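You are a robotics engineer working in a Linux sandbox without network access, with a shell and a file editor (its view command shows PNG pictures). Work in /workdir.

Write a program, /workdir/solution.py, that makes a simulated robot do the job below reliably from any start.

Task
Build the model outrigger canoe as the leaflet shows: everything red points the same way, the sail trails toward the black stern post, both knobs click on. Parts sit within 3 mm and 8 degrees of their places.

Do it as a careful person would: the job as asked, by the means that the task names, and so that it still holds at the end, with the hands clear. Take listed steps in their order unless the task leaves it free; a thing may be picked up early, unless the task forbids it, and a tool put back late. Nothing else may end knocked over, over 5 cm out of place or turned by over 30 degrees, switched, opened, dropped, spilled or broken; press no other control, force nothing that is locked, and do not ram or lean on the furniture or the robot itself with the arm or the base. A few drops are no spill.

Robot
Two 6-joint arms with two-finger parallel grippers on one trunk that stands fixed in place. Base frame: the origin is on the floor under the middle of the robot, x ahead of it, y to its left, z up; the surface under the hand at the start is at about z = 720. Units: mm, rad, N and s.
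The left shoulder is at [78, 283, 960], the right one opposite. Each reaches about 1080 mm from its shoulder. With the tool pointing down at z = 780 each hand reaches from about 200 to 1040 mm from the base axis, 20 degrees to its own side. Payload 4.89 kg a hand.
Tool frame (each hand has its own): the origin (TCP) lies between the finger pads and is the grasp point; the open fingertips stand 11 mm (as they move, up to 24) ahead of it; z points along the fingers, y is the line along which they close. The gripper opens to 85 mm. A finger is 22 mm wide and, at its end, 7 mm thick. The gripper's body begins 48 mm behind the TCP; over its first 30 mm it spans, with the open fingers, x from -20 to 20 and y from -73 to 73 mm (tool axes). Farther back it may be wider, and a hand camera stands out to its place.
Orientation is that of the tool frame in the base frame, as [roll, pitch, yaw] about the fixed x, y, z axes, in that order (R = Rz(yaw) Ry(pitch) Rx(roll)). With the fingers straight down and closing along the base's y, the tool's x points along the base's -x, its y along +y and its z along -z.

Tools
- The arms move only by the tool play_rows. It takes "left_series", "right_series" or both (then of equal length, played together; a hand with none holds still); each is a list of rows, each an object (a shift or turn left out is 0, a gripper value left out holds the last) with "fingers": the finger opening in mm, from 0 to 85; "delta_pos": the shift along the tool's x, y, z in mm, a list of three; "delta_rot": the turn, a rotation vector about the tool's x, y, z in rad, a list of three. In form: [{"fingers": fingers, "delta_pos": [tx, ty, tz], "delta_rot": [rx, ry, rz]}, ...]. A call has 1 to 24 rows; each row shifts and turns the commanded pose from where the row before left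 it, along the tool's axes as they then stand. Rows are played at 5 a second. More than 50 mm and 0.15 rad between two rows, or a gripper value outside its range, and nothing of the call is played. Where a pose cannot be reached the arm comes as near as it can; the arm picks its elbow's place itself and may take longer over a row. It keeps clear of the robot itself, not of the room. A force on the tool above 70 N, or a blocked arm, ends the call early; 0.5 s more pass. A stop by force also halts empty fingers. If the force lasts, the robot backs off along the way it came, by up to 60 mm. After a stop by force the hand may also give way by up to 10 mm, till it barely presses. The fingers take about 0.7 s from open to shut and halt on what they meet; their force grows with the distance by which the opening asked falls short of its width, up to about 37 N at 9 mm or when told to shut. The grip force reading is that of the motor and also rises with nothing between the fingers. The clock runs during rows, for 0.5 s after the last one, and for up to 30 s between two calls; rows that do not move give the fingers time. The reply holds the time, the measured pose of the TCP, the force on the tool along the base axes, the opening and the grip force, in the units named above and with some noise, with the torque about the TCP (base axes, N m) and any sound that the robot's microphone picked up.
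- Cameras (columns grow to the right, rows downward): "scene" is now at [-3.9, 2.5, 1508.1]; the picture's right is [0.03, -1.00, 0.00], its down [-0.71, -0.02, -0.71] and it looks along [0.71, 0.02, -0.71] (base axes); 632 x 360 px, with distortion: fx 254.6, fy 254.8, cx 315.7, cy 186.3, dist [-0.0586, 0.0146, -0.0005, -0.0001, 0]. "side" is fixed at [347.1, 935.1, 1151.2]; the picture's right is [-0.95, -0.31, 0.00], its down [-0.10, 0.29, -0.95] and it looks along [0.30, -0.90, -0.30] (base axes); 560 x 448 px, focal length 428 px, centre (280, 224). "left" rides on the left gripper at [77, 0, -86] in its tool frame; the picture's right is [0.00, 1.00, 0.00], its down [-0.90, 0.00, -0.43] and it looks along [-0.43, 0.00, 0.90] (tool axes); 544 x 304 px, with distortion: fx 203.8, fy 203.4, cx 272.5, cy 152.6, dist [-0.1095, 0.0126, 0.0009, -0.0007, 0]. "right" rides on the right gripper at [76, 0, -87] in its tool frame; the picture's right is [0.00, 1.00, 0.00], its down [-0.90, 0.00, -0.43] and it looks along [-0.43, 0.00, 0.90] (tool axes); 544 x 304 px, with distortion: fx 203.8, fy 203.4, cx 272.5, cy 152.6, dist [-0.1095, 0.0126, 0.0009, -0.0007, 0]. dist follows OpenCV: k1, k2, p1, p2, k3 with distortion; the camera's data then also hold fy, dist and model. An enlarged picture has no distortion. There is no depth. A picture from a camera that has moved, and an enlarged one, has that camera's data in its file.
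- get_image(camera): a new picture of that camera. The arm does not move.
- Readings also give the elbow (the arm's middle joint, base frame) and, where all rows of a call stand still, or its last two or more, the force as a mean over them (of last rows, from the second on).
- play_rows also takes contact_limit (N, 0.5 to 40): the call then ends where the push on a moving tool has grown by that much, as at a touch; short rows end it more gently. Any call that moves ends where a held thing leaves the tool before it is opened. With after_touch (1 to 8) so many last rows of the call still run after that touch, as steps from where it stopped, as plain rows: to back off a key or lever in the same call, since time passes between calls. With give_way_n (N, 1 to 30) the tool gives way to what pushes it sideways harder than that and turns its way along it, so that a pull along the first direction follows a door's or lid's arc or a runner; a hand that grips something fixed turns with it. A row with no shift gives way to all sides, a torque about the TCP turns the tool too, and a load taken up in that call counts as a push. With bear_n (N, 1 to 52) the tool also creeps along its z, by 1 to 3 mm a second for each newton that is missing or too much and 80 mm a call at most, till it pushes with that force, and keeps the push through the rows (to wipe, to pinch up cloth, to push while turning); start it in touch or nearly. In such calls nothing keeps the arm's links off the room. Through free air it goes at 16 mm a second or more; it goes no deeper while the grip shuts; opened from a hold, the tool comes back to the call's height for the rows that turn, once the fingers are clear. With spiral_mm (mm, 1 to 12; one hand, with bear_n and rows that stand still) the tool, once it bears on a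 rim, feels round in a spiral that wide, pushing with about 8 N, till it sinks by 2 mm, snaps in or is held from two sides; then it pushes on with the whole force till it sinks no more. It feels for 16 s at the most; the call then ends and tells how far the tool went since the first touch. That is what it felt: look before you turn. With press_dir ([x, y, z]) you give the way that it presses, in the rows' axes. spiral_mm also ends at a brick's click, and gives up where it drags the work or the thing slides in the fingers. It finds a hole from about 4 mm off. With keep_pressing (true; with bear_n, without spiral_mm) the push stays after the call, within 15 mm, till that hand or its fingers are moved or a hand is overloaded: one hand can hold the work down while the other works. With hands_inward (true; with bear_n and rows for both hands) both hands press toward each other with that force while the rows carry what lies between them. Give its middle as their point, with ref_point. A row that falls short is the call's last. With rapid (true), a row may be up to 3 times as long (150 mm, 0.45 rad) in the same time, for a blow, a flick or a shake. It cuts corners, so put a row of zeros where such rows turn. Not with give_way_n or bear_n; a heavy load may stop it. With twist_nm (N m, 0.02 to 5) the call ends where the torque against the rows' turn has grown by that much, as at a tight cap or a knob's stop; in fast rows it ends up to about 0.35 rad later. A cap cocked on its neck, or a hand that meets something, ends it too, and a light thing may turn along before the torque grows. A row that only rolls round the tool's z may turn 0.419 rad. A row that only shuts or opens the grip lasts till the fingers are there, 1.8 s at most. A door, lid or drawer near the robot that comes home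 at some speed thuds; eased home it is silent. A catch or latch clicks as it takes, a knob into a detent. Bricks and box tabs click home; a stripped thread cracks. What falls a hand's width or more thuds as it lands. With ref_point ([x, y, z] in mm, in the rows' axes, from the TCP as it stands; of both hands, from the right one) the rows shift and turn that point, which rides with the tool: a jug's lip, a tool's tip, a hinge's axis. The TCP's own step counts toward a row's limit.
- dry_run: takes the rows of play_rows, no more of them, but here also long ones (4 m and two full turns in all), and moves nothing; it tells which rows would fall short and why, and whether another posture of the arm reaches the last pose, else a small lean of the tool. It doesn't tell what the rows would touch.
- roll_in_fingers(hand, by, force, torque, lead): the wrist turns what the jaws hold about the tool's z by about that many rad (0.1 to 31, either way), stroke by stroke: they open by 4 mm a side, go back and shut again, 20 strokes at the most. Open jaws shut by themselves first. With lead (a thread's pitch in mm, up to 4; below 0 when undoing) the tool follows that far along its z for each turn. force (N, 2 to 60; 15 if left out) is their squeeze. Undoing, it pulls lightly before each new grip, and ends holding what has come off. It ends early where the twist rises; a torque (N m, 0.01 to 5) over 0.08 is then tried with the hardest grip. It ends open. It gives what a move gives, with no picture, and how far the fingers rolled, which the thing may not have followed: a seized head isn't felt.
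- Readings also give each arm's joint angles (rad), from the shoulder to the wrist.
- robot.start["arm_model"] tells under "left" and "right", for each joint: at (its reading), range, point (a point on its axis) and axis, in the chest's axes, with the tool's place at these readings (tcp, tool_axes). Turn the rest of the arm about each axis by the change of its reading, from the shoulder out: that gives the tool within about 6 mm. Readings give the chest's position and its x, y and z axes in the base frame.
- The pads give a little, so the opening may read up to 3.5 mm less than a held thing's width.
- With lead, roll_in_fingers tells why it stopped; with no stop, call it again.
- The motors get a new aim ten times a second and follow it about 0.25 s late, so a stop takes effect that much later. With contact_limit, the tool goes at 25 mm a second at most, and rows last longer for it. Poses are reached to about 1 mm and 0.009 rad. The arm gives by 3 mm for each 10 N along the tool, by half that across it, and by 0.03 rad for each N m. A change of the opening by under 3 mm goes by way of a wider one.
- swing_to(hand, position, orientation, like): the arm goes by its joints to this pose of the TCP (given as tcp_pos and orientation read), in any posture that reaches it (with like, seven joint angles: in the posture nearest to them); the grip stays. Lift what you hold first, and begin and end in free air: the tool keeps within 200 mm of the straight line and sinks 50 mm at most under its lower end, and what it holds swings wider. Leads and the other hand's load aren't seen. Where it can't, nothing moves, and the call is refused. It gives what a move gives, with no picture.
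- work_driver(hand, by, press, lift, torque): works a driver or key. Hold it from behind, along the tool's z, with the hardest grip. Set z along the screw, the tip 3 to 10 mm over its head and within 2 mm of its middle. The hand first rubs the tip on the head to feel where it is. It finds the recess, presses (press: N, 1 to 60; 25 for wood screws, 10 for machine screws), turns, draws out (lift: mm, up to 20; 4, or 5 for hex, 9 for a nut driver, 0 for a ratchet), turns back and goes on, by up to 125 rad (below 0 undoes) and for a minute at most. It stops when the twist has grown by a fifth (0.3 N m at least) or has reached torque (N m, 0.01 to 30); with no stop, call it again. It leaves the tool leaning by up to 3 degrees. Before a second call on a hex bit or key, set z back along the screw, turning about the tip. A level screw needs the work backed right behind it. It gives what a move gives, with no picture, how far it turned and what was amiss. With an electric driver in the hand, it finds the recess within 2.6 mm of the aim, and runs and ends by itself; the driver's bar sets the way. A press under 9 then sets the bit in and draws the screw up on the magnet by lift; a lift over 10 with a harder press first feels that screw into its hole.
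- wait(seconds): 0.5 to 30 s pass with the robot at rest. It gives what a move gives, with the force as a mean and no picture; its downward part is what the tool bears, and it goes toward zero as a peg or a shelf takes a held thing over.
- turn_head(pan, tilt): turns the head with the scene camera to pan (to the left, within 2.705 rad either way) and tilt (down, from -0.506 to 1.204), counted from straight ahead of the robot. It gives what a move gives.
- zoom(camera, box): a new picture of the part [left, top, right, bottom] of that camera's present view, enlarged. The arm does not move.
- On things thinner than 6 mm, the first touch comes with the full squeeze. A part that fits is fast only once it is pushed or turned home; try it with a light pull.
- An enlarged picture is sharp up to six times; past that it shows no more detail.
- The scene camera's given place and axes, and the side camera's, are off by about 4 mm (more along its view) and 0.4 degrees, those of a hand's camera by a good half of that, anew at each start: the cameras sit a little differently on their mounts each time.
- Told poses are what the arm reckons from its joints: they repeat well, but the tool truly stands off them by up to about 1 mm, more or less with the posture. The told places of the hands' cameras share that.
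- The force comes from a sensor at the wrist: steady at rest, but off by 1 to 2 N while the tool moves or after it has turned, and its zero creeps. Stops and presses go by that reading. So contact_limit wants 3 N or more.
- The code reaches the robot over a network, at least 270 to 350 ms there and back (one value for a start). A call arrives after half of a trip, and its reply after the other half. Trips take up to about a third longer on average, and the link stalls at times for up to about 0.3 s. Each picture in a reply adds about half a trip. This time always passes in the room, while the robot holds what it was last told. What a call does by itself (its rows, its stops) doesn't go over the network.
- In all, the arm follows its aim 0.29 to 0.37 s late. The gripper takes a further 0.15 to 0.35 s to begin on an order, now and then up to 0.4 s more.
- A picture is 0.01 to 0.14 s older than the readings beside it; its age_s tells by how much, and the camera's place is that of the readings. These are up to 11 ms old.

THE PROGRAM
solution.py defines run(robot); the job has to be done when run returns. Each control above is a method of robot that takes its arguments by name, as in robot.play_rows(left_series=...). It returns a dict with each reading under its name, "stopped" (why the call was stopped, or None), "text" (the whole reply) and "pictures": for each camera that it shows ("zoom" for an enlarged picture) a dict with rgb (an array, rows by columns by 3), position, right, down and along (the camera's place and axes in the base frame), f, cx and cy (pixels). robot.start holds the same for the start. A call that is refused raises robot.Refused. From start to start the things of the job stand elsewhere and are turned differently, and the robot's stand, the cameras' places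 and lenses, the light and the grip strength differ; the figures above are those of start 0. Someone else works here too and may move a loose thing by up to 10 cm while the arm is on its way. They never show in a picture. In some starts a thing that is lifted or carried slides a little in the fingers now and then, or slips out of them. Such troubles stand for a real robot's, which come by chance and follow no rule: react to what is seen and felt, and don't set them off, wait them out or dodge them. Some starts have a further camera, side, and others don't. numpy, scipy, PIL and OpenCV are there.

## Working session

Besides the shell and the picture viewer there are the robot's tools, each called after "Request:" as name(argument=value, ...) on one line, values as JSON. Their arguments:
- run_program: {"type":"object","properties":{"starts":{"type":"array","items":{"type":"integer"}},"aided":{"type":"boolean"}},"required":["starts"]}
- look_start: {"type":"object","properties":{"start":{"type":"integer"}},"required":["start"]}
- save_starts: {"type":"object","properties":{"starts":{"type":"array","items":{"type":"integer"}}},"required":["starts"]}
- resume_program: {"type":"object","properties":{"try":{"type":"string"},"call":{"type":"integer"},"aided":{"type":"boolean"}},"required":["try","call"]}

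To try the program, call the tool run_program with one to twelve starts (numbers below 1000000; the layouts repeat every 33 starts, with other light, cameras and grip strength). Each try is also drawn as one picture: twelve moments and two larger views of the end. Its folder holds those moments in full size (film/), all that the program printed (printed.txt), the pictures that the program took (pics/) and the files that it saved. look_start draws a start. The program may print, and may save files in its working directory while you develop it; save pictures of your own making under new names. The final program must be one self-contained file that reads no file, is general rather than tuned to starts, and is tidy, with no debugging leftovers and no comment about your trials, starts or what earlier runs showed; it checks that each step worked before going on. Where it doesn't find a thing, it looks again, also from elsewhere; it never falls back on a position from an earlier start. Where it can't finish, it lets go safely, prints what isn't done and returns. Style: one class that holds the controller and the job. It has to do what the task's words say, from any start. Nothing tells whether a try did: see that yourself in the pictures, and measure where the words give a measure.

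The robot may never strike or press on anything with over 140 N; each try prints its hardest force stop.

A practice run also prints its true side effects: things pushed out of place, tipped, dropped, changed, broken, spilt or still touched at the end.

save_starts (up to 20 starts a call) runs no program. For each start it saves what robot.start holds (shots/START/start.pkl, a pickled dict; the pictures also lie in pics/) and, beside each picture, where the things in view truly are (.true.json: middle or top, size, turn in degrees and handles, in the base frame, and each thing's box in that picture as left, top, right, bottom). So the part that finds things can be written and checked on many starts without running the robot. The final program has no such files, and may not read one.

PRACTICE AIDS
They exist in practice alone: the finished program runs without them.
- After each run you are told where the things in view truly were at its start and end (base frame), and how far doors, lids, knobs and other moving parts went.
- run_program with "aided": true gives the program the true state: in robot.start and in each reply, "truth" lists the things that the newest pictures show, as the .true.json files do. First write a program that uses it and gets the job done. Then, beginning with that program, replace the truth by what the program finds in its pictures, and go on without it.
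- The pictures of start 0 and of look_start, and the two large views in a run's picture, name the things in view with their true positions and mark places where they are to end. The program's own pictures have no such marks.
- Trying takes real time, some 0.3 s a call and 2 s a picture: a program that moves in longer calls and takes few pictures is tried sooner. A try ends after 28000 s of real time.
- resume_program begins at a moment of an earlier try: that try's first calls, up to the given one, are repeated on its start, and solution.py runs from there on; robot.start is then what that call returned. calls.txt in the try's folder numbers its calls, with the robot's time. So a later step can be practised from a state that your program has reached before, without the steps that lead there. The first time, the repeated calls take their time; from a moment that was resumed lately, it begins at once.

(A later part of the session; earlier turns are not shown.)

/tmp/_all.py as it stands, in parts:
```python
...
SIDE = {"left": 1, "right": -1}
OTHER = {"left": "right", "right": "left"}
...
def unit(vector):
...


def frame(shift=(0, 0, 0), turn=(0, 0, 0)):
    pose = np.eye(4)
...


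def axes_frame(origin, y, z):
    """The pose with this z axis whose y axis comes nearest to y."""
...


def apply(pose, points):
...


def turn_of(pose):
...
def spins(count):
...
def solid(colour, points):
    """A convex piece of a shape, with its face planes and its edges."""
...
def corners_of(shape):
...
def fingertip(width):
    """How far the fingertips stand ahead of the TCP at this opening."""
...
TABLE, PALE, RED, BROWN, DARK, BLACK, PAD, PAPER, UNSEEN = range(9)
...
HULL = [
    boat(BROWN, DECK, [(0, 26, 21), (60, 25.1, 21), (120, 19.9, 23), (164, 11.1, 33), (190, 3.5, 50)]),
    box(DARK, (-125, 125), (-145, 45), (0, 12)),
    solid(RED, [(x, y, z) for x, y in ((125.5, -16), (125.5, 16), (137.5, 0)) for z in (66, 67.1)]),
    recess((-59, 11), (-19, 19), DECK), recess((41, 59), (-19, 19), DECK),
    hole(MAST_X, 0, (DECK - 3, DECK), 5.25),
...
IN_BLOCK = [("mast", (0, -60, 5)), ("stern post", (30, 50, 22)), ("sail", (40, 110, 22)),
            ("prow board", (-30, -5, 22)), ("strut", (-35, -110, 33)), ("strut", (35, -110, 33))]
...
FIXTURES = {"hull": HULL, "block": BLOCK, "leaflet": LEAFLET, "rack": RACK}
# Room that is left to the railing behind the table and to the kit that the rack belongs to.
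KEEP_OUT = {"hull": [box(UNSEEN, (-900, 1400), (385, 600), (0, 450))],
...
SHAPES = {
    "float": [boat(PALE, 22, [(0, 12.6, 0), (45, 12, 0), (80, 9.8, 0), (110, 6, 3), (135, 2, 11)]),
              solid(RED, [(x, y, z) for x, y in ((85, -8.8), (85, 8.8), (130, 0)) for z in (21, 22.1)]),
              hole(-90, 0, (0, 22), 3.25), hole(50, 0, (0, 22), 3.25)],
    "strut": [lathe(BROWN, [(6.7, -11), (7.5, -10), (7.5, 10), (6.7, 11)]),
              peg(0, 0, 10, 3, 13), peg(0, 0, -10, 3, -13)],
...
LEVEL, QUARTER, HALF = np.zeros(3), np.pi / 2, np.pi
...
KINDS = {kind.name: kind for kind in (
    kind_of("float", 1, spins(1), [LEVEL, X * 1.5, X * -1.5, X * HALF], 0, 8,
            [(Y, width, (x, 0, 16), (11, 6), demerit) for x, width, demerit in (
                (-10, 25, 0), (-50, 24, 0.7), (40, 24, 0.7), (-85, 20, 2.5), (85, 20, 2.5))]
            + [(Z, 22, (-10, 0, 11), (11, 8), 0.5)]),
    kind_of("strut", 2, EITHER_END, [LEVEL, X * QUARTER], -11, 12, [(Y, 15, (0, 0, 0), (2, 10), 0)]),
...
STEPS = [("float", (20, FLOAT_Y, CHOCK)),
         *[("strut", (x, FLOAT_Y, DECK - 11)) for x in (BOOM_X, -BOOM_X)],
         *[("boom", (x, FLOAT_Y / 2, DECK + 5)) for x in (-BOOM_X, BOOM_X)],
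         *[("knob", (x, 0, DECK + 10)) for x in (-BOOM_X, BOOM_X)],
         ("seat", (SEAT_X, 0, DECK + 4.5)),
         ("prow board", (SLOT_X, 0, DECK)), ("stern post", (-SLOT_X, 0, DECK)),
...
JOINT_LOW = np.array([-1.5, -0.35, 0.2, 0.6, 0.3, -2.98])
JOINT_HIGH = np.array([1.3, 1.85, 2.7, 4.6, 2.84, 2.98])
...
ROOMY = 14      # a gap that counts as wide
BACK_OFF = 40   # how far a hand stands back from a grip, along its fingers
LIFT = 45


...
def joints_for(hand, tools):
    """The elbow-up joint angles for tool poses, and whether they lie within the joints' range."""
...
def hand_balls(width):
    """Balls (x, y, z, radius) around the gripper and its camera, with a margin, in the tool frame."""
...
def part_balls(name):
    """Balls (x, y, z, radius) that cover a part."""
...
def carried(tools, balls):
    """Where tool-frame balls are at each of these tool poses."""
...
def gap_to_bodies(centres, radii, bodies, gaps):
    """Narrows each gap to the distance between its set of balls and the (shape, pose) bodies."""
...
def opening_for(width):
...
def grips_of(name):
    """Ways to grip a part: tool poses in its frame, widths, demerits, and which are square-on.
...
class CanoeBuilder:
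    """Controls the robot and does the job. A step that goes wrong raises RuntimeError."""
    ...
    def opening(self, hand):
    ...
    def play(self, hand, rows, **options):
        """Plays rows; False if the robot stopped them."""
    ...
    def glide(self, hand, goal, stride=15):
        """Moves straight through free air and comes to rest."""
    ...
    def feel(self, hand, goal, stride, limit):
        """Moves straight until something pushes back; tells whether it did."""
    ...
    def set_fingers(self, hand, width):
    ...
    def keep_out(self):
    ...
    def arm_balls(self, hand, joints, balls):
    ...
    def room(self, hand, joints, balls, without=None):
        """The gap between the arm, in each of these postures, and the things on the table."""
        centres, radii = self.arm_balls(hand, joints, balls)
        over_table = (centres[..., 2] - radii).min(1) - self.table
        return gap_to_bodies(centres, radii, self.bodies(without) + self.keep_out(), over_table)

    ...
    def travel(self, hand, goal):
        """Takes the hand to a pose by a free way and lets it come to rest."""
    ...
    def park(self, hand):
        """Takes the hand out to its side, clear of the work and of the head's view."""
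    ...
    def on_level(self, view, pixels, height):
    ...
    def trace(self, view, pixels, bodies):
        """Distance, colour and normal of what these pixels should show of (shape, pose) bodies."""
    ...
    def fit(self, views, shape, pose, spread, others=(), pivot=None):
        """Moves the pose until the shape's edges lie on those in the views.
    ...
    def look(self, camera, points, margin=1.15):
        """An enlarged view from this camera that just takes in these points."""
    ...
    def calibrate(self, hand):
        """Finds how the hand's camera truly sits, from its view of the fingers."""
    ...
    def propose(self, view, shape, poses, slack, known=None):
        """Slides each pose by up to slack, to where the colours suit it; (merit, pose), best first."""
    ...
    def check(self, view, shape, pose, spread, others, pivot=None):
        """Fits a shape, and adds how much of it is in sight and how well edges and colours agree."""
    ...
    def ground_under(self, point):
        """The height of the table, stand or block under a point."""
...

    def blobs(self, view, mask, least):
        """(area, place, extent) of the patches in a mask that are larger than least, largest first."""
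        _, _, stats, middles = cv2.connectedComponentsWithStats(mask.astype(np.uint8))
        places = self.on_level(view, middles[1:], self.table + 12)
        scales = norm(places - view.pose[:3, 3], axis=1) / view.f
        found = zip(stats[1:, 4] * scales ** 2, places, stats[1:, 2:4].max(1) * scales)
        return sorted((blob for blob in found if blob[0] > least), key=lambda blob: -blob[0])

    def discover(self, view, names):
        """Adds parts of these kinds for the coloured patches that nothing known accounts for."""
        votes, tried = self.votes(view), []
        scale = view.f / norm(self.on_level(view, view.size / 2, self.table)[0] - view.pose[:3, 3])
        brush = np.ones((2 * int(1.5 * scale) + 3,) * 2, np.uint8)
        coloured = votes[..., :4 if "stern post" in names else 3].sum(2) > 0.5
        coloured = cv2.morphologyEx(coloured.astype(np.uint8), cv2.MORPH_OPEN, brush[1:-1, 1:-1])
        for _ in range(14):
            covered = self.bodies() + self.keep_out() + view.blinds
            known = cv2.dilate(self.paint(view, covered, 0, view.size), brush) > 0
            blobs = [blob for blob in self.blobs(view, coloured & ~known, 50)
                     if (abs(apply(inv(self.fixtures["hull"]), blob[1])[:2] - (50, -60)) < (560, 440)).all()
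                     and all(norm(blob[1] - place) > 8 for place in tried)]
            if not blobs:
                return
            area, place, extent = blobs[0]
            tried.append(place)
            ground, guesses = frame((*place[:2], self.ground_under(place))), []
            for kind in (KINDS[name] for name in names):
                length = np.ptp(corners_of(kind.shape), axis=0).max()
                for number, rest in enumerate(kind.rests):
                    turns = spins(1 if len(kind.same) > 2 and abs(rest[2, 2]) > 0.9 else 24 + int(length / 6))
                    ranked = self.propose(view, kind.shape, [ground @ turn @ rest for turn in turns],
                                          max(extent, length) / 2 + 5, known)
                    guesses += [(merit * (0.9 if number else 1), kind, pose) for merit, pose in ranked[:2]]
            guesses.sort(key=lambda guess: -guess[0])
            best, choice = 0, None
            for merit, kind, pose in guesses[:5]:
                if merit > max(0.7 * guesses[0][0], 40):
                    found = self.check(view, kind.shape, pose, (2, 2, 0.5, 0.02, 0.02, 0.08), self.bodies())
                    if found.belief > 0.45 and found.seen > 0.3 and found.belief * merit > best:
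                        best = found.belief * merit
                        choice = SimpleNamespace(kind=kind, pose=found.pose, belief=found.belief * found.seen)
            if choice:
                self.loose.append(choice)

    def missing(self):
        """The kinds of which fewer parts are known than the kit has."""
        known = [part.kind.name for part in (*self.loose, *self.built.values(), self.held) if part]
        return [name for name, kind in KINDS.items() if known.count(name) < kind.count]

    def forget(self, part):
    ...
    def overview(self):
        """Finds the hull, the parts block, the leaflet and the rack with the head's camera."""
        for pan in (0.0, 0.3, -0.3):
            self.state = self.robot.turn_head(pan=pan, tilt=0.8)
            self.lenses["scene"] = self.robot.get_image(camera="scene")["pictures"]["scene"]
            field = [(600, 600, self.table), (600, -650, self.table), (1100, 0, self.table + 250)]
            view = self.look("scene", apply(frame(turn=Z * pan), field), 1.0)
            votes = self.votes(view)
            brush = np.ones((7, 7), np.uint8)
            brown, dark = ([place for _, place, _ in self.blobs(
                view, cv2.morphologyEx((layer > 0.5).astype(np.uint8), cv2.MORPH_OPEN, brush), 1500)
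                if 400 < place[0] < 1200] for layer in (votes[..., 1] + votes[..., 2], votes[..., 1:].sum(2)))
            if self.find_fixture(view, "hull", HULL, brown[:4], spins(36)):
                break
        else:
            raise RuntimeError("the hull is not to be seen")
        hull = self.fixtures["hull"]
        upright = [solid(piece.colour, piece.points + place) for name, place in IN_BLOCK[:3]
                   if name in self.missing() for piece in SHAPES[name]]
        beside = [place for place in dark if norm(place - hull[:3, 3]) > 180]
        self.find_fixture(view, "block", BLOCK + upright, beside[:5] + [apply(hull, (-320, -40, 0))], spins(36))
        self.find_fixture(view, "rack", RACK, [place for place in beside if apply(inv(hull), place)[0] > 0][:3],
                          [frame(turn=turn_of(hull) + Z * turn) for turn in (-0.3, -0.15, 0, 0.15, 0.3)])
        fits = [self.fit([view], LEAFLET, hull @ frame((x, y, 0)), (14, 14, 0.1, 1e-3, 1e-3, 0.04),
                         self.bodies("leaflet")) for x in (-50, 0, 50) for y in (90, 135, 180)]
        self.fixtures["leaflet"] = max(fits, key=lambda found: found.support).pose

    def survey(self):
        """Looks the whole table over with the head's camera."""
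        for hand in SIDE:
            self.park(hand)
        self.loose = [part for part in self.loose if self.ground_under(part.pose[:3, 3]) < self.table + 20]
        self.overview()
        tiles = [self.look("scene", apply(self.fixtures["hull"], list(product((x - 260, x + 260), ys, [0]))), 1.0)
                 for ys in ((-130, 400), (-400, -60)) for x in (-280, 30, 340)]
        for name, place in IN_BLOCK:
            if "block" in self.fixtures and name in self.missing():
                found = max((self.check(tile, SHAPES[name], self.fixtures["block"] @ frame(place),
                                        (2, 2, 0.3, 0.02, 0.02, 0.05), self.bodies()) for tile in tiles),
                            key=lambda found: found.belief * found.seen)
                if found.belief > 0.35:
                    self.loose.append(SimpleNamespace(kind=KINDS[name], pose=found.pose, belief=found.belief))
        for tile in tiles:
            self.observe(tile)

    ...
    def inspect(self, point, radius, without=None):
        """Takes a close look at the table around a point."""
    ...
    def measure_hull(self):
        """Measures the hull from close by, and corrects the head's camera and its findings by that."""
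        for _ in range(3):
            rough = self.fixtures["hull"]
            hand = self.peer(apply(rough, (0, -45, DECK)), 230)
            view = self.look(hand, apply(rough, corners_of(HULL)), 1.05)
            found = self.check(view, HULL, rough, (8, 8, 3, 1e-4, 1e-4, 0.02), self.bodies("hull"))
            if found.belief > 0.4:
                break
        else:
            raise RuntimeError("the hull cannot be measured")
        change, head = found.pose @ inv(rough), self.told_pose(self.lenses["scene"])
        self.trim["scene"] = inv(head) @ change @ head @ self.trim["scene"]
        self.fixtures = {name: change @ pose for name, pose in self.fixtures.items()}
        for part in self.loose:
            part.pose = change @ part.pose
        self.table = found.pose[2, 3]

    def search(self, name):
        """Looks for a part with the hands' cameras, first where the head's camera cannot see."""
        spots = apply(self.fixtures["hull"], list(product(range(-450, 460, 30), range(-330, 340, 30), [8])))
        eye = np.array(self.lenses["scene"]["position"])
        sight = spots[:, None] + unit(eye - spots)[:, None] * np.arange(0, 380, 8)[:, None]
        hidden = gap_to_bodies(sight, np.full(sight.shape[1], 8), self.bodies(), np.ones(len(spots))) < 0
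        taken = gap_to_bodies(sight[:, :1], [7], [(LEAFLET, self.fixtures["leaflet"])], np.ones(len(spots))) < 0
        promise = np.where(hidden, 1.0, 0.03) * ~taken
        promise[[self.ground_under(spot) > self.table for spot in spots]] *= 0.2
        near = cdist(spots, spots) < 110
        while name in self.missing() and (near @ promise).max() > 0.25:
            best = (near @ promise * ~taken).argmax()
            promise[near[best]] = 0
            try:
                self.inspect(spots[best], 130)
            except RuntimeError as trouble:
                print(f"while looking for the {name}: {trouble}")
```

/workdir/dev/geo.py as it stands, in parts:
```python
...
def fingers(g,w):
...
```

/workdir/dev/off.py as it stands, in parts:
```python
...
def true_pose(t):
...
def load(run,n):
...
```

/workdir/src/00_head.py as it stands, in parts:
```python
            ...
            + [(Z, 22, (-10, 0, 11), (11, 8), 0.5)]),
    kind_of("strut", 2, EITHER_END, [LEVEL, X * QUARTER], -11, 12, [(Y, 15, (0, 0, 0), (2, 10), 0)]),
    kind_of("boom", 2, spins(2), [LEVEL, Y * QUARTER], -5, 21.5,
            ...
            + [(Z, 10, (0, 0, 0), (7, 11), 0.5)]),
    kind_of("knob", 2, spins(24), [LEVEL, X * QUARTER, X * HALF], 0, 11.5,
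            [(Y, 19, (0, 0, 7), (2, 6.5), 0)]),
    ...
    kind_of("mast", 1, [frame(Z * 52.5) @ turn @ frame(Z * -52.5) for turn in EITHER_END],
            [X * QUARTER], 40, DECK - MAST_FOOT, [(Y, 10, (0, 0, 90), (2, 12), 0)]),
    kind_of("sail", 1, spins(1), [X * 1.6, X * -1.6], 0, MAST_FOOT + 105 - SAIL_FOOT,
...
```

```bash
cd /workdir && python3 - <<'EOF'
import re
def sub(f,a,b):
    s=open(f).read(); assert s.count(a)==1,(f,a,s.count(a)); open(f,'w').write(s.replace(a,b))
def method(f,name,new):
    s=open(f).read()
    m=re.search(r'^    def %s\(.*?(?=^    (?:def |@|# ---)|\Z)'%name,s,re.S|re.M); assert m,name
    open(f,'w').write(s[:m.start()]+new.strip('\n')+('\n\n' if m.end()<len(s) else '\n')+s[m.end():])
open('dev/ed.py','w').write('''import re,glob
def _which(test):
    fs=[f for f in sorted(glob.glob('/workdir/src/*.py')) if test(open(f).read())]; assert len(fs)==1,fs; return fs[0]
def sub(a,b,f=None):
    f=f or _which(lambda s:a in s); s=open(f).read(); assert s.count(a)==1,(f,a,s.count(a)); open(f,'w').write(s.replace(a,b))
def method(name,new,f=None):
    pat=r'^    def %s\\(.*?(?=^    (?:def |@|# ---)|^\\ndef |\\Z)'%name
    f=f or _which(lambda s:re.search(pat,s,re.S|re.M)); s=open(f).read(); m=re.search(pat,s,re.S|re.M)
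    new=new.strip('\\n')
    open(f,'w').write(s[:m.start()]+(new+('\\n\\n' if m.end()<len(s) else '\\n') if new else '')+s[m.end():])
''')
EOF
cat > /tmp/e.py <<'EOF'
exec(open('/workdir/dev/ed.py').read())
sub('''# Room that is left to the railing''','''WORK_AREA = np.array([(-478, -430), (560, 352)])
# Room that is left to the railing''')
method('blobs','''
    def blobs(self, view, mask, least):
        """The thickest places of the patches in a mask that cover over least mm2, largest first."""
        count, labels, stats, _ = cv2.connectedComponentsWithStats(mask.astype(np.uint8))
        thickness = cv2.distanceTransform(np.pad(mask, 1).astype(np.uint8), cv2.DIST_L2, 3)[1:-1, 1:-1]
        cores = np.reshape(ndimage.maximum_position(thickness, labels, range(count)), (-1, 2))[1:, ::-1]
        places = self.on_level(view, cores, self.table + 12)
        areas = stats[1:, 4] * (norm(places - view.pose[:3, 3], axis=1) / view.f) ** 2
        return [places[i] for i in np.argsort(-areas) if areas[i] > least]

    def explained(self, view):
        """The pixels that show a known thing or lie outside the work area."""
        rows, columns = np.mgrid[1:view.size[1]:3, 1:view.size[0]:3]
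        pixels = np.c_[columns.ravel(), rows.ravel()].astype(float)
        colour = self.trace(view, pixels, self.bodies() + self.keep_out() + view.blinds)[1]
        spots = apply(inv(self.fixtures["hull"]), self.on_level(view, pixels, self.table))[:, :2]
        outside = ((spots < WORK_AREA[0]) | (spots > WORK_AREA[1])).any(1)
        mask = (outside | (colour != TABLE)).reshape(rows.shape).astype(np.uint8)
        bare = (~outside & (colour == DARK)).reshape(rows.shape).astype(np.uint8)
        return [cv2.resize(layer, tuple(view.size)) for layer in (mask - bare, mask)]
''')
method('discover','''
    def discover(self, view, names):
        """Adds parts of these kinds for the coloured patches that nothing known accounts for."""
        votes, tried, masks = self.votes(view), [], None
        scale = view.f / norm(self.on_level(view, view.size / 2, self.table)[0] - view.pose[:3, 3])
        brush = np.ones((2 * int(1.5 * scale) + 3,) * 2, np.uint8)
        coloured, dark = (cv2.morphologyEx((layer > 0.5).astype(np.uint8), cv2.MORPH_OPEN, brush[1:-1, 1:-1]) > 0
                          for layer in (votes[..., :3].sum(2), votes[..., 3] * ("stern post" in names)))
        for _ in range(14):
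            masks = masks or [cv2.dilate(mask, brush) > 0 for mask in self.explained(view)]
            places = [place for place in self.blobs(view, (coloured & ~masks[0]) | (dark & ~masks[1]), 50)
                      if all(norm(place - other) > 8 for other in tried)]
            if not places:
                return
            tried.append(places[0])
            part = self.identify(view, names, places[0], masks[0] | (dark & masks[1]))
            if part:
                self.loose.append(part)
                masks = None

    def identify(self, view, names, place, known):
        """The part of one of these kinds that lies at a place, if any fits."""
        ground, guesses = frame((*place[:2], self.ground_under(place))), []
        for kind in (KINDS[name] for name in names):
            length = np.ptp(corners_of(kind.shape), axis=0).max()
            for number, rest in enumerate(kind.rests):
                turns = spins(1 if len(kind.same) > 2 and abs(rest[2, 2]) > 0.9 else 24 + int(length / 6))
                ranked = self.propose(view, kind.shape, [ground @ turn @ rest for turn in turns],
                                      length / 2 + 8, known)
                guesses += [(merit * (0.9 if number else 1), kind, pose) for merit, pose in ranked[:2]]
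        guesses.sort(key=lambda guess: -guess[0])
        best, part = 0, None
        for merit, kind, pose in guesses[:6]:
            if merit > max(0.7 * guesses[0][0], 40):
                found = self.check(view, kind.shape, pose, (2, 2, 0.3, 0.01, 0.01, 0.08), self.bodies())
                if found.belief > 0.45 and found.seen > 0.4 and found.belief * merit > best:
                    best = found.belief * merit
                    part = SimpleNamespace(kind=kind, pose=found.pose, belief=found.belief * found.seen)
        return part
''')
method('observe','''
    def observe(self, view):
        """Brings what is known about the things in this view up to date."""
        for name, pose in list(self.fixtures.items()):
            if name != "hull":
                found = self.fit([view], FIXTURES[name], pose, (3, 3, 0.1, 1e-3, 1e-3, 0.01), self.bodies(name))
                if found.support > 0.5 and found.count > 120:
                    self.fixtures[name] = found.pose
        for part in list(self.loose):
            found = self.check(view, part.kind.shape, part.pose, (3, 3, 0.3, 0.005, 0.005, 0.04), self.bodies(part))
            if found.seen > 0.45 and found.belief > 0.4:
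                part.pose, part.belief = found.pose, max(part.belief, found.belief * found.seen)
            elif found.seen > 0.45 and found.belief < 0.27:
                self.forget(part)
        for name, place in IN_BLOCK:
            if "block" in self.fixtures and name in self.missing():
                found = self.check(view, SHAPES[name], self.fixtures["block"] @ frame(place),
                                   (2, 2, 0.3, 0.01, 0.01, 0.05), self.bodies())
                if found.seen > 0.6 and found.belief > 0.36:
                    self.loose.append(SimpleNamespace(kind=KINDS[name], pose=found.pose, belief=found.belief))
        built = [part.kind.name for part in self.built.values()]
        alike = [name for name in ("float", "boom", "seat", "strut", "knob", "prow board")
                 if built.count(name) < KINDS[name].count]
        self.discover(view, sorted({*alike, *self.missing()}))
''')
sub('''brown, dark = ([place for _, place, _ in self.blobs(''','''brown, dark = ([place for place in self.blobs(''')
method('survey','''
    def survey(self):
        """Looks the whole table over with the head's camera."""
        for ys, x in product(((-130, 400), (-400, -60)), (-280, 30, 340)):
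            corners = list(product((x - 260, x + 260), ys, [0]))
            self.observe(self.look("scene", apply(self.fixtures["hull"], corners), 1.0))
''')
sub('''with the head's camera."""
        for pan in (0.0, 0.3, -0.3):''','''with the head's camera."""
        for hand in SIDE:
            self.park(hand)
        for pan in (0.0, 0.3, -0.3):''')
sub('''(8, 8, 3, 1e-4, 1e-4, 0.02)''','''(8, 8, 0.1, 1e-4, 1e-4, 0.02)''')
sub('''        for part in self.loose:
            part.pose = change @ part.pose
        self.table = found.pose[2, 3]
''','''        for part in self.loose:
            part.pose = change @ part.pose

    def measure_table(self, hand):
        """Finds the table's height by a light touch of the fingertips at a free spot."""
        tip = fingertip(0)
        spots = [frame((x, y, 0)) for y in (-260, -330) for x in (0, 80, -80, 160, -160)]
        tools = np.array([axes_frame((self.fixtures["hull"] @ spot)[:3, 3] + Z * tip, Y, -Z) for spot in spots])
        gaps = gap_to_bodies(tools[:, None, :3, 3], [50], self.bodies(), np.full(len(tools), float(ROOMY)))
        tool = tools[gaps.argmax()]
        self.set_fingers(hand, 0)
        self.travel(hand, frame(Z * 60) @ tool)
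        self.glide(hand, frame(Z * 12) @ tool)
        if not self.feel(hand, frame(Z * -15) @ tool, 1.0, 4):
            raise RuntimeError("the table is not where it is seen")
        rise = self.tool(hand)[2, 3] - tip - self.table
        self.table += rise
        self.fixtures = {name: frame(Z * rise) @ pose for name, pose in self.fixtures.items()}
        for part in self.loose:
            part.pose = frame(Z * rise) @ part.pose
        self.glide(hand, frame(Z * 60) @ tool)
''')
sub('''list(product(range(-450, 460, 30), range(-330, 340, 30), [8]))''','''list(product(*map(range, *WORK_AREA, (30, 30)), [8]))''')
sub('''        over_table = (centres[..., 2] - radii).min(1) - self.table
''','''        over_table = (centres[..., 2] - radii).min(1) - self.table - 36
''')
EOF
python3 /tmp/e.py
cat > src/30_job.py <<'EOF'

    # ------------------------------------------------------------ planning

    def place_of(self, number):
        return self.fixtures["hull"] @ frame(STEPS[number][1])

    def awkwardness(self, hand, part, poses, grips, widths, rise):
        """How awkward each grip is on the part at each of these poses, and the tool's pose for it.

        The hand must also be free to come and go along its fingers, and to rise with the part.
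        """
        same = part.kind.same
        tools = np.array(poses)[:, None, None] @ (same @ grips[:, None])
        flat, openings = tools.reshape(-1, 4, 4), np.tile(np.repeat(widths, len(same)), len(poses))
        tilt = np.arccos(np.clip(-flat[:, 2, 2], -1, 1))
        gaps, strain = np.where(tilt < QUARTER + 0.05, ROOMY, -1.0), np.zeros(len(flat))
        bodies = self.bodies(part) + self.keep_out()
        for (back, up), width in product(((0, 0), (BACK_OFF, 0), (0, rise), (BACK_OFF / 2, 0), (0, rise / 2)),
                                         set(widths)):
            live = np.flatnonzero((gaps > 0) & (openings == width))
            joints, good = joints_for(hand, frame(Z * up) @ flat[live] @ frame(-Z * back))
            gaps[live[~good]], live, joints = -1, live[good], joints[good]
            if len(live):
                margins = np.minimum(joints - JOINT_LOW, JOINT_HIGH - joints)
                strain[live] = np.maximum(strain[live], np.exp(-margins / 0.15).sum(1)
                                          + 0.03 * norm(joints - self.joints(hand), axis=1))
                centres, radii = self.arm_balls(hand, joints, hand_balls(opening_for(width)))
                low = (centres[..., 2] - radii).min(1) < self.table - 0.1
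                gaps[live] = gap_to_bodies(centres, radii, bodies, np.where(low, -ROOMY, gaps[live]))
        costs = np.where(gaps > 0, 1.5 * tilt ** 2 + 3 * strain + 4 * np.exp(-abs(gaps) / 4), np.inf)
        costs = costs.reshape(tools.shape[:3])
        return costs.min(2), np.take_along_axis(tools, costs.argmin(2)[..., None, None, None], 2)[:, :, 0]

    def stages(self, part):
        """Poses in which a part could be set down on a free spot in front of the stand."""
        kind, balls = part.kind, part_balls(part.kind.name)
        rests = kind.rests[:1] if kind.name in ("float", "boom", "seat", "knob") else kind.rests[:2]
        poses = np.array([self.fixtures["hull"] @ frame((x, -270, 0)) @ turn @ rest
                          for x in (0, -110, 110) for rest in rests
                          for turn in spins(1 if len(kind.same) > 2 and abs(rest[2, 2]) > 0.9 else 8)])
        gaps = gap_to_bodies(carried(poses, balls), balls[:, 3] + 20, self.bodies(part), np.ones(len(poses)))
        return poses[gaps >= min(gaps.max(), 0)]

    def routes(self, part, number):
        """Ways to fetch a part for a step: directly, or with a change of grip on the table."""
        grips, goal = grips_of(part.kind.name), [self.place_of(number)]
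        take, put, routes = {}, {}, []

        def add(hand, costs, direct):
            best = costs.argmin()
            routes.append(SimpleNamespace(cost=costs[best], part=part, hand=hand, direct=direct, grip=grips.poses[best],
                                          width=grips.widths[best], tool=take[hand][1][0, best]))

        for hand in SIDE:
            take[hand] = self.awkwardness(hand, part, [part.pose], grips.poses, grips.widths, LIFT)
            put[hand] = self.awkwardness(hand, part, goal, grips.poses, grips.widths, part.kind.depth + HOVER)
            add(hand, take[hand][0][0] + put[hand][0][0] + 2 * grips.demerits, True)
        if min(route.cost for route in routes) > REGRIP + 4:
            stages = self.stages(part)

            def staged(hand, costs):
                best = np.argsort(costs)[:40]
                table = np.full((len(stages), len(costs)), np.inf)
                table[:, best] = self.awkwardness(hand, part, stages, grips.poses[best], grips.widths[best], LIFT)[0]
                return table + costs

            onward = np.min([staged(hand, put[hand][0][0] + 2 * grips.demerits) for hand in SIDE], axis=(0, 2))
            for hand in SIDE:
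                add(hand, (staged(hand, take[hand][0][0] + grips.demerits) + onward[:, None]).min(0) + REGRIP, False)
        return [route for route in routes if np.isfinite(route.cost)]

    # ------------------------------------------------------------ handling

    def candidates(self, name):
        """The parts of a kind that are best seen, as many as are still to be built."""
        wanted = KINDS[name].count - sum(part.kind.name == name for part in self.built.values())
        return sorted((part for part in self.loose if part.kind.name == name), key=lambda part: -part.belief)[:wanted]

    def find(self, name):
        if not self.candidates(name):
            self.overview()
            self.survey()
        if not self.candidates(name):
            self.search(name)
        if not self.candidates(name):
            raise RuntimeError(f"no {name} is to be seen")

    def approach(self, number):
        """Brings a hand before a part for this step, and makes sure that it still lies there."""
        name, checked = STEPS[number][0], None
        for _ in range(8):
            self.find(name)
            routes = [route for part in self.candidates(name) for route in self.routes(part, number)]
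            if not routes:
                raise RuntimeError(f"no grip reaches the {name}")
            route = min(routes, key=lambda route: route.cost)
            hand, part, before = route.hand, route.part, route.part.pose
            self.park(OTHER[hand])
            if abs(self.opening(hand) - opening_for(route.width)) > 1.5:
                self.set_fingers(hand, opening_for(route.width))
            self.travel(hand, route.tool @ frame(-Z * BACK_OFF))
            around = apply(route.tool, [40 * spin[:3, 0] + 20 * Z for spin in spins(8)])
            self.observe(self.look(hand, np.r_[apply(before, corners_of(part.kind.shape)), around]))
            if not any(other is part for other in self.loose):
                self.inspect(before[:3, 3], 150)
                continue
            route.tool = part.pose @ inv(before) @ route.tool
            return route
        raise RuntimeError(f"the {name} does not stay in its place")

    def holding(self):
        """Checks that the part is still between the fingers."""
        if not -4.5 < self.opening(self.held.hand) - self.held.width < 2.5:
            raise RuntimeError(f"the {self.held.kind.name} is not held as it should be")

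    def pick(self, route):
        hand, part = route.hand, route.part
        self.glide(hand, route.tool @ frame(-Z * (BACK_OFF - 8)))
        if self.feel(hand, route.tool, 4, 8):
            self.glide(hand, route.tool @ frame(-Z * BACK_OFF))
            raise RuntimeError(f"the fingers met something on their way to the {part.kind.name}")
        self.set_fingers(hand, max(route.width - 14, 0))
        miss = inv(route.tool) @ self.tool(hand)
        self.held = SimpleNamespace(hand=hand, kind=part.kind, width=route.width,
                                    grip=route.grip @ frame(miss[:3, 3] * (1, 0, 1), turn_of(miss) * Y))
        self.forget(part)
        self.holding()
        self.glide(hand, frame(Z * LIFT) @ route.tool, 8)
        self.holding()

    def held_pose(self):
        return self.tool(self.held.hand) @ inv(self.held.grip)

    def measure_grip(self, view):
        """Finds how the part sits between the fingers."""
        held, tool = self.held, self.tool(self.held.hand)
        pivot = tool @ frame(Z * (fingertip(held.width) - 5))
        for slide, swing in ((1.0, 0.02), (4, 0.15)):
            found = self.fit([view], held.kind.shape, self.held_pose(), (slide, 0.3, slide, 0.005, swing, 0.005),
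                             self.bodies(), pivot)
            if found.support > 0.45:
                held.grip = inv(found.pose) @ tool
                break
        return found

    def release(self):
        hand, width = self.held.hand, self.held.width
        self.set_fingers(hand, max(opening_for(width) - 2, self.opening(hand)))
        self.held = None
        self.glide(hand, self.aim[hand] @ frame(-Z * BACK_OFF), 8)

    def set_down(self, number):
        """Lays the held part on the table, where the next grip for its step will be easiest."""
        held, grips = self.held, grips_of(self.held.kind.name)
        stages = self.stages(held)
        costs, tools = self.awkwardness(held.hand, held, stages, held.grip[None], [held.width], LIFT)
        onward = np.full(len(stages), 100.0)
        for hand in SIDE:
            put = self.awkwardness(hand, held, [self.place_of(number)], grips.poses, grips.widths,
                                   held.kind.depth + HOVER)[0][0] + 2 * grips.demerits
            best = np.argsort(put)[:40]
            take = self.awkwardness(hand, held, stages, grips.poses[best], grips.widths[best], LIFT)[0]
            onward = np.minimum(onward, (take + put[best]).min(1))
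        best = (costs[:, 0] + onward).argmin()
        if not np.isfinite(costs[best, 0]):
            raise RuntimeError(f"there is no room to set the {held.kind.name} down")
        self.travel(held.hand, frame(Z * LIFT) @ tools[best, 0])
        self.holding()
        self.glide(held.hand, frame(Z * 10) @ tools[best, 0])
        self.feel(held.hand, frame(Z * -1) @ tools[best, 0], 1.5, 4)
        self.loose.append(SimpleNamespace(kind=held.kind, pose=stages[best], belief=1.0))
        self.release()

    def line_up(self, number, turn):
        """Measures part and canoe in one picture; gives the tool's pose for the part at home."""
        held = self.held
        corners = corners_of(held.kind.shape)
        points = np.r_[apply(self.held_pose(), corners), apply(self.place_of(number), corners)]
        near = self.tool(held.hand)[:3, 3]
        view = self.look(held.hand, near + np.clip(points - near, -95, 95), 1.3)
        self.measure_grip(view)
        hull = self.fixtures["hull"]
        canoe = HULL + [solid(piece.colour, apply(inv(hull) @ part.pose, piece.points))
                        for part in self.built.values() for piece in part.kind.shape]
        found = self.fit([view], canoe, hull, (1, 1, 0.5, 1e-4, 1e-4, 0.003), [(held.kind.shape, self.held_pose())],
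                         frame(self.place_of(number)[:3, 3]))
        if found.support > 0.35:
            hull = found.pose
        return hull @ frame(STEPS[number][1]) @ turn @ held.grip

    def press(self, hand, force):
        """Pushes straight down with this force, allowing for the arm's give, and eases off."""
        start = self.aim[hand]
        give = start[:3, :3].T @ (-Z * force) * (0.15, 0.15, 0.3)
        self.feel(hand, start @ frame(1.3 * give + 3 * unit(give)), 1.0, force)

    def insert(self, number):
        held, hand, kind = self.held, self.held.hand, self.held.kind
        costs, tools = self.awkwardness(hand, held, [self.place_of(number)], held.grip[None], [held.width],
                                        kind.depth + HOVER)
        turn = inv(self.place_of(number)) @ tools[0, 0] @ inv(held.grip)
        if not np.isfinite(costs[0, 0]):
            raise RuntimeError(f"the {kind.name} cannot be put in with this grip")
        self.travel(hand, frame(Z * (kind.depth + HOVER)) @ tools[0, 0])
        self.holding()
        self.glide(hand, frame(Z * (kind.depth + 12)) @ tools[0, 0])
        home = self.line_up(number, turn)
        self.glide(hand, frame(Z * (kind.depth + 3)) @ home, 5)
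        self.feel(hand, frame(Z * -4) @ home, 1.5, 8)
        for _ in range(2):
            if self.tool(hand)[2, 3] - home[2, 3] > 4:
                self.play(hand, [{}] * 4, bear_n=12, spiral_mm=3, press_dir=(-home[2, :3]).tolist())
                self.aim[hand] = self.tool(hand)
        self.press(hand, 35 if kind.name == "knob" else 12)
        self.holding()
        if self.tool(hand)[2, 3] - home[2, 3] > 2.5:
            self.glide(hand, frame(Z * (kind.depth + HOVER)) @ home, 5)
            raise RuntimeError(f"the {kind.name} does not go home")
        self.glide(hand, self.tool(hand))
        self.built[number] = SimpleNamespace(kind=kind, pose=self.place_of(number))
        self.release()
        self.verify(hand, number)

    def verify(self, hand, number):
        part = self.built[number]
        view = self.look(hand, apply(part.pose, corners_of(part.kind.shape)), 1.5)
        return self.check(view, part.kind.shape, part.pose, (1.5, 1.5, 1.5, 0.02, 0.02, 0.02), self.bodies(part))

    # ------------------------------------------------------------ the job

    def prepare(self):
        self.overview()
        self.survey()
        for hand in SIDE:
            self.calibrate(hand)
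        self.park("left")
        self.measure_table("right")
        self.measure_hull()
        for name in self.missing():
            self.search(name)

    def build(self, number):
        for _ in range(3):
            route = self.approach(number)
            self.pick(route)
            if route.direct:
                return self.insert(number)
            self.set_down(number)
        raise RuntimeError(f"no grip on the {STEPS[number][0]} will do")
EOF
python3 - <<'EOF'
exec(open('/workdir/dev/ed.py').read())
sub('''LIFT = 45
''','''LIFT = 45       # how far a part is lifted before it is carried
HOVER = 30      # how far above its pegs or hole it arrives
REGRIP = 9      # how awkward it is to set a part down and grip it anew
''')
EOF
cat > dev/plan_test.py <<'EOF'
"plans all steps on the seen layouts from the truth"
exec(open('/workdir/dev/off.py').read())
import json
def world(s):
    T=[]
    for f in glob.glob(f'/workdir/shots/{s}/pics/*.true.json'):
        for t in json.load(open(f))['things']:
            if not any(t['name']==u['name'] and t['centre']==u['centre'] for u in T): T.append(t)
    st=pickle.load(open(f'/workdir/shots/{s}/start.pkl','rb'))
    b=CanoeBuilder(SimpleNamespace(start=st))
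    h=[t for t in T if t['name']=='canoe hull']; g=[t for t in T if t['name']=='green coral']
    c=np.array(h[0]['centre'][:2])+(50,0) if h else np.array(g[0]['centre'][:2])+(126,487) if g else {4:(835,-80),19:(835,-80)}[s]
    H=frame((*c,720),-Z*QUARTER); b.fixtures=dict(hull=H,leaflet=H@frame((0,135,0)),rack=H@frame((515,-45,0)))
    for t in T:
        n,sh,P=true_pose(t)
        if n=='parts block': b.fixtures['block']=frame((*t['centre'][:2],720),Z*np.radians(t['yaw']))
        if n in KINDS:
            P=P[0]
            if t['foot_top_z'][0]<722: P[2,3]+=720-apply(P,corners_of(sh))[:,2].min()
            b.loose.append(SimpleNamespace(kind=KINDS[n],pose=P,belief=1))
    return b
if __name__=='__main__':
  for s in map(int,sys.argv[1:]):
    b=world(s); out=[]; t0=time.time()
    for k,(n,_) in enumerate(STEPS):
        R=[r for p in b.candidates(n) for r in b.routes(p,k)]
        if R:
            r=min(R,key=lambda r:r.cost); b.forget(r.part)
            out.append('%s %s%s %.0f/%d/%d'%(n[:4],r.hand[0],'' if r.direct else '*',r.cost,np.degrees(np.arccos(min(1,-r.tool[2,2]))),r.width))
        else: out.append(n.upper()+(' NONE' if b.candidates(n) else '?'))
        b.built[k]=SimpleNamespace(kind=KINDS[n],pose=b.place_of(k))
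    print(s,'|'.join(out),'%.0fs'%(time.time()-t0),flush=True)
EOF
export OMP_NUM_THREADS=1 OPENBLAS_NUM_THREADS=1; (python3 dev/plan_test.py 0 1 2 3 5 6 7 8 9 > /tmp/p1.txt 2>&1 &  python3 dev/plan_test.py 10 11 12 13 14 15 16 17 18 >/tmp/p2.txt 2>&1; wait); cat /tmp/p1.txt /tmp/p2.txt
```

```text
0 floa r 1/0/25|stru l 3/0/15|stru l 7/59/15|boom l 1/0/14|boom r 2/0/14|knob r 2/9/19|knob r 1/0/19|seat r 2/0/62|PROW BOARD NONE|ster l 3/19/22|mast l 1/0/10|SAIL NONE 8s
1 floa r 1/9/25|stru r 3/0/15|STRUT?|boom l 1/0/14|boom r 1/0/14|knob l 2/9/19|knob r 1/0/19|seat r 2/0/62|PROW BOARD NONE|ster l 3/19/22|mast l 1/0/10|sail l 5/38/18 4s
2 floa r 1/9/25|stru l 3/0/15|STRUT NONE|boom r 1/0/14|boom r 1/0/14|knob r 2/0/19|knob r 2/0/19|seat r 2/0/62|PROW BOARD NONE|ster l 3/20/22|mast l 1/0/10|SAIL NONE 7s
3 FLOAT NONE|stru r 3/0/15|stru l 5/40/15|boom l 1/0/14|boom r 1/0/14|knob r 2/20/19|knob r 2/10/19|seat r 3/0/62|PROW BOARD NONE|ster l 3/19/22|mast l 1/9/10|SAIL NONE 5s
5 floa r 1/19/25|stru r 3/0/15|stru l 3/10/15|boom l 1/0/14|boom r 1/0/14|knob r 2/19/19|knob r 3/30/19|seat r 5/9/62|PROW BOARD NONE|ster l 3/19/22|mast l 1/19/10|sail l 15/59/18 4s
6 floa r 1/0/25|stru l 3/0/15|stru r 3/9/15|boom r 1/0/14|boom r 1/0/14|knob r 2/9/19|knob r 1/0/19|seat r 2/0/62|PROW BOARD NONE|ster l 3/19/22|mast l 1/9/10|SAIL NONE 4s
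7 floa r 1/0/25|stru r 3/0/15|stru l 3/9/15|boom r 2/0/14|boom r 1/0/14|knob l 1/0/19|knob r 1/0/19|seat r 2/0/62|PROW BOARD NONE|ster l 3/19/22|mast l 1/9/10|SAIL NONE 4s
8 floa r 1/10/25|stru r 3/0/15|stru l 3/9/15|boom r 1/0/14|boom r 1/0/14|knob r 1/0/19|knob r 1/0/19|seat r 2/0/62|PROW BOARD NONE|ster l 3/19/22|mast l 1/9/10|SAIL NONE 4s
9 floa r 1/0/25|stru l 3/0/15|STRUT NONE|boom r 1/0/14|boom r 1/0/14|knob r 1/0/19|knob r 1/0/19|seat r 2/0/62|PROW BOARD NONE|ster l 3/20/22|mast l 1/0/10|SAIL NONE 8s
10 floa r 1/9/25|stru r 3/0/15|stru l 3/9/15|boom r 1/0/14|boom r 1/0/14|knob r 1/0/19|knob r 1/0/19|seat l 2/0/62|PROW BOARD NONE|ster l 3/19/22|mast l 1/0/10|sail l 5/38/18 8s
11 floa r 1/0/25|stru r 3/0/15|stru l 3/9/15|boom r 1/0/14|boom r 1/0/14|knob r 1/0/19|knob r 1/0/19|seat r 2/0/62|PROW BOARD NONE|ster l 3/19/22|mast r 1/19/10|sail l 15/59/18 6s
12 floa r 1/9/25|stru l 3/0/15|stru l 3/9/15|boom l 1/0/14|boom r 2/0/14|knob r 1/0/19|knob r 2/9/19|seat r 2/0/62|PROW BOARD NONE|ster l 3/19/22|mast r 1/9/10|sail r 5/38/18 5s
13 floa r 3/9/24|stru l 3/0/15|stru l 3/9/15|boom l 1/0/14|boom r 2/0/14|knob r 1/0/19|knob r 1/0/19|seat r 1/0/62|PROW BOARD NONE|ster l 3/20/22|mast l 1/10/10|SAIL NONE 5s
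14 floa r 1/0/25|stru r 3/0/15|STRUT NONE|boom r 2/0/14|boom r 2/9/14|knob r 2/19/19|knob r 1/0/19|seat r 6/19/62|PROW BOARD NONE|ster l 3/19/22|mast l 1/9/10|sail l 5/38/18 6s
15 floa r 3/0/25|stru l 3/0/15|stru l 3/9/15|boom l 1/0/14|boom l 6/9/14|knob l 1/0/19|knob r 2/9/19|SEAT NONE|PROW BOARD NONE|ster l 3/19/22|mast l 1/0/10|SAIL NONE 5s
16 floa r 7/19/20|stru l 3/0/15|STRUT?|boom r 1/0/14|boom r 1/0/14|knob r 1/0/19|knob r 4/30/19|seat r 2/0/62|PROW BOARD NONE|ster l 3/19/22|mast l 1/9/10|SAIL NONE 3s
17 floa r 1/0/25|stru r 3/0/15|stru l 3/9/15|boom r 1/0/14|boom r 7/9/14|knob r 1/0/19|knob r 1/0/19|seat r 4/9/62|PROW BOARD NONE|ster l 3/20/22|mast l 1/0/10|sail l 5/38/18 4s
18 floa r 1/0/25|stru l 3/0/15|stru l 3/9/15|boom l 1/0/14|boom r 1/0/14|knob l 1/0/19|knob r 2/9/19|seat r 3/0/62|PROW BOARD NONE|ster l 3/19/22|mast l 1/9/10|SAIL NONE 5s
```

```bash
cd /workdir && cat > /tmp/a.py <<'EOF'
__name__='x'
exec(open('/workdir/dev/plan_test.py').read())
for s,k in ((9,2),(9,8),(9,11),(15,7)):
    b=world(s); n=STEPS[k][0]
    for j in range(k):
        b.built[j]=SimpleNamespace(kind=KINDS[STEPS[j][0]],pose=b.place_of(j))
        if STEPS[j][0]!=n: b.loose=[p for p in b.loose if p.kind.name!=STEPS[j][0]]
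    g=grips_of(n)
    for p in b.candidates(n):
        print(s,n,p.pose[:3,3],p.pose[2,:3])
        for hand in SIDE:
            for tag,pose,rise in (('take',p.pose,LIFT),('put',b.place_of(k),p.kind.depth+HOVER)):
                c=b.awkwardness(hand,p,[pose],g.poses,g.widths,rise)[0][0]
                ok=np.flatnonzero(np.isfinite(c))
                print('  ',hand,tag,len(ok),sorted({(int(g.widths[i]),int(round(np.degrees(np.arccos(-g.poses[i][2,2].clip(-1,1)))))) for i in ok}))
    if n in('strut','prow board'):
        for i in range(len(g.poses)):
            a=np.degrees(np.arccos(-g.poses[i][2,2].clip(-1,1)))
            if 25<a<95 and g.widths[i] in (15,76) and i%2==0 and (n=='strut' and g.poses[i][0,2]>0 or g.poses[i][1,2]>0): print('     ',round(a),apply(g.poses[i],Z*fingertip(g.widths[i])),round(g.demerits[i],1))
EOF
python3 /tmp/a.py | cut -c1-230
```

```text
9 strut [550. 265. 743.] [0. 0. 1.]
   left take 50 [(15, 0), (15, 10), (15, 20), (15, 30), (15, 40), (15, 50), (15, 60), (15, 180)]
   left put 58 [(15, 0), (15, 10), (15, 20), (15, 30), (15, 40), (15, 50), (15, 60), (15, 70), (15, 180)]
   right take 50 [(15, 0), (15, 10), (15, 20), (15, 30), (15, 40), (15, 50), (15, 60), (15, 180)]
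   right put 54 [(15, 0), (15, 10), (15, 20), (15, 30), (15, 40), (15, 50), (15, 60), (15, 70), (15, 180)]
      90 [3. 0. 0.] 0.0
      80 [ 4.92  0.   -0.87] 0.0
      80 [4.95 0.   2.17] 0.1
      70 [ 6.11  0.   -2.22] 0.0
      70 [5.72 0.   1.11] 0.1
      60 [ 6.93  0.   -4.  ] 0.0
      60 [5.4  0.   0.35] 0.1
      50 [ 6.89  0.   -5.79] 0.0
      50 [ 7.87  0.   -0.73] 0.1
      40 [ 6.11  0.   -7.28] 0.0
      40 [ 7.63  0.   -2.09] 0.1
      30 [ 5.    0.   -8.66] 0.0
      30 [ 8.95  0.   -3.5 ] 0.1
9 prow board [467.74 412.06 726.3 ] [0. 1. 0.]
   left take 56 [(15, 90), (76, 40), (76, 50), (76, 60), (76, 70), (76, 80), (76, 90), (76, 100), (76, 110), (76, 120), (76, 130), (76, 140), (76, 150)]
   left put 38 [(12, 0), (12, 10), (12, 20), (12, 30), (12, 40), (12, 50), (76, 0), (76, 10), (76, 20), (76, 30), (76, 40), (76, 50), (76, 60)]
   right take 20 [(15, 90), (76, 40), (76, 50), (76, 60), (76, 70)]
   right put 69 [(12, 0), (12, 10), (12, 20), (12, 30), (12, 40), (12, 50), (12, 60), (12, 70), (76, 0), (76, 10), (76, 20), (76, 30), (76, 40), (76, 50), (76, 60)]
      30 [24.   -5.04  2.74] 1.7
      30 [24.   -4.95  8.57] 2.2
      30 [24.    6.1   7.44] 1.0
      40 [24.   -4.    2.77] 1.8
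      40 [24.   -4.09  9.87] 2.6
      40 [24.    6.48  8.95] 1.0
      50 [24.   -2.52  4.33] 1.7
      50 [24.   -2.69 10.34] 2.5
      50 [24.    9.02 10.3 ] 1.0
      60 [24.   -0.95  7.35] 1.7
      60 [24.   -1.3  12.75] 2.6
      60 [24.   10.04 11.4 ] 1.0
      70 [24.    0.81  6.92] 1.5
      70 [24.    0.51 13.41] 2.0
      70 [24.    8.54 12.08] 1.0
      80 [24.    2.67  6.96] 1.3
      80 [24.    2.23 13.13] 1.5
      80 [24.    8.4  13.57] 1.0
      90 [24.   4.5 12. ] 1.1
      90 [24.  7. 12.] 1.0
9 sail [812.45 320.68 742.12] [0.03 0.   1.  ]
   left take 11 [(18, 40), (18, 50), (18, 60), (18, 70)]
   left put 20 [(18, 40), (18, 50), (18, 60), (18, 70)]
   right take 0 []
   right put 44 [(18, 40), (18, 50), (18, 60), (18, 70)]
15 seat [1075.   -226.    724.53] [0. 0. 1.]
   left take 0 []
   left put 134 [(30, 0), (30, 10), (30, 20), (30, 30), (30, 40), (30, 50), (30, 60), (62, 0), (62, 10), (62, 20), (62, 30), (62, 40)]
   right take 0 []
   right put 140 [(30, 0), (30, 10), (30, 20), (30, 30), (30, 40), (30, 50), (30, 60), (30, 70), (62, 0), (62, 10), (62, 20), (62, 30), (62, 40), (62, 50)]
```

```bash
cd /workdir && python3 - <<'EOF'
exec(open('/workdir/dev/ed.py').read())
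sub('''EITHER_END, [LEVEL, X * QUARTER], -11''','''EITHER_END, [LEVEL, Y * QUARTER], -11''')
sub('''[LEVEL, X * QUARTER, X * HALF], 0, 11.5''','''[LEVEL, Y * QUARTER, X * HALF], 0, 11.5''')
sub('''            [X * QUARTER], 40''','''            [Y * QUARTER], 40''')
EOF
cat > /tmp/a.py <<'EOF'
__name__='x'
exec(open('/workdir/dev/plan_test.py').read())
def why(b,hand,p,T,w,rise):
    for back,up in ((0,0),(40,0),(0,rise)):
        t=frame(Z*up)@T@frame(-Z*back); j,ok=joints_for(hand,t)
        if not ok[0]: return 'J%s'%np.flatnonzero((j[0]<=JOINT_LOW)|(j[0]>=JOINT_HIGH))+str((back,up))
        c,r=b.arm_balls(hand,j,hand_balls(opening_for(w)))
        if (c[0,:,2]-r).min()<719.9: return 'table%d'%(c[0,:,2]-r).argmin()
        for k,body in enumerate(b.bodies(p)+b.keep_out()):
            g=gap_to_bodies(c[0][:,None],[0],[body],np.full(len(r),14.))
            if gap_to_bodies(c,r,[body],np.ones(1))[0]<0: return 'body%d'%k+str([i for i in range(len(r)) if gap_to_bodies(c[:,i:i+1],r[i:i+1],[body],np.ones(1))[0]<0][:3])
    return 'ok'
if 1:
  for s,k in ((9,8),(9,11)):
    b=world(s); n=STEPS[k][0]
    for j in range(k):
        b.built[j]=SimpleNamespace(kind=KINDS[STEPS[j][0]],pose=b.place_of(j))
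        if STEPS[j][0]!=n: b.loose=[p for p in b.loose if p.kind.name!=STEPS[j][0]]
    g=grips_of(n); p=b.candidates(n)[0]
    for i,G in enumerate(g.poses):
        a=np.degrees(np.arccos(-G[2,2].clip(-1,1)))
        if n=='sail' and a<45 or n!='sail' and 25<a<55 and g.widths[i]==76 and G[1,2]<0 and g.demerits[i]>2:
            print(round(a),G[:3,2],'cam',G[:3,0].round(1),apply(G,Z*fingertip(g.widths[i])).round(),[(why(b,h,p,p.pose@G,g.widths[i],45),why(b,h,p,b.place_of(k)@G,g.widths[i],p.kind.depth+30)) for h in SIDE])
EOF
python3 /tmp/a.py | cut -c1-230
```

```text
50 [-0.   -0.77 -0.64] cam [ 0.   0.6 -0.8] [24.  3. 10.] [('ok', 'J[2](0, 0)'), ('ok', 'J[2 5](0, 0)')]
50 [-0.   -0.77 -0.64] cam [ 0.  -0.6  0.8] [24.  3. 10.] [('body3[97]', 'J[2](0, 0)'), ('body3[97]', 'J[2](0, 0)')]
40 [-0.   -0.64 -0.77] cam [ 0.   0.8 -0.6] [24.  4. 10.] [('body3[95]', 'J[2](0, 0)'), ('body3[95]', 'J[5](0, 0)')]
40 [-0.   -0.64 -0.77] cam [ 0.  -0.8  0.6] [24.  4. 10.] [('table97', 'J[2](0, 0)'), ('table97', 'J[2](40, 0)')]
30 [-0.   -0.5  -0.87] cam [ 0.   0.9 -0.5] [24.  5.  9.] [('body3[54, 95]', 'J[2](0, 0)'), ('body3[54, 95]', 'J[5](0, 0)')]
30 [-0.   -0.5  -0.87] cam [ 0.  -0.9  0.5] [24.  5.  9.] [('table97', 'J[2](0, 0)'), ('table97', 'ok')]
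40 [-0.45  0.45 -0.77] cam [ 0.5 -0.5 -0.6] [-5.  5. 10.] [('body13[31]', 'ok'), ('body13[31]', 'ok')]
40 [-0.56  0.32 -0.77] cam [ 0.7 -0.4 -0.6] [-6.  3. 10.] [('body0[97]', 'ok'), ('body0[97]', 'ok')]
40 [-0.62  0.17 -0.77] cam [ 0.7 -0.2 -0.6] [-6.  2. 10.] [('body0[97]', 'ok'), ('J[2](0, 0)', 'ok')]
40 [-0.64  0.   -0.77] cam [ 0.8 -0.  -0.6] [-6.  0. 10.] [('ok', 'J[2](40, 0)'), ('J[2](0, 0)', 'ok')]
40 [-0.62 -0.17 -0.77] cam [ 0.7  0.2 -0.6] [-6. -2. 10.] [('ok', 'J[2](0, 0)'), ('J[2](0, 0)', 'ok')]
40 [-0.56 -0.32 -0.77] cam [ 0.7  0.4 -0.6] [-6. -3. 10.] [('ok', 'J[2](0, 0)'), ('J[2](0, 0)', 'ok')]
40 [-0.45 -0.45 -0.77] cam [ 0.5  0.5 -0.6] [-5. -5. 10.] [('body1[97]', 'J[2](0, 0)'), ('J[2](0, 0)', 'ok')]
```

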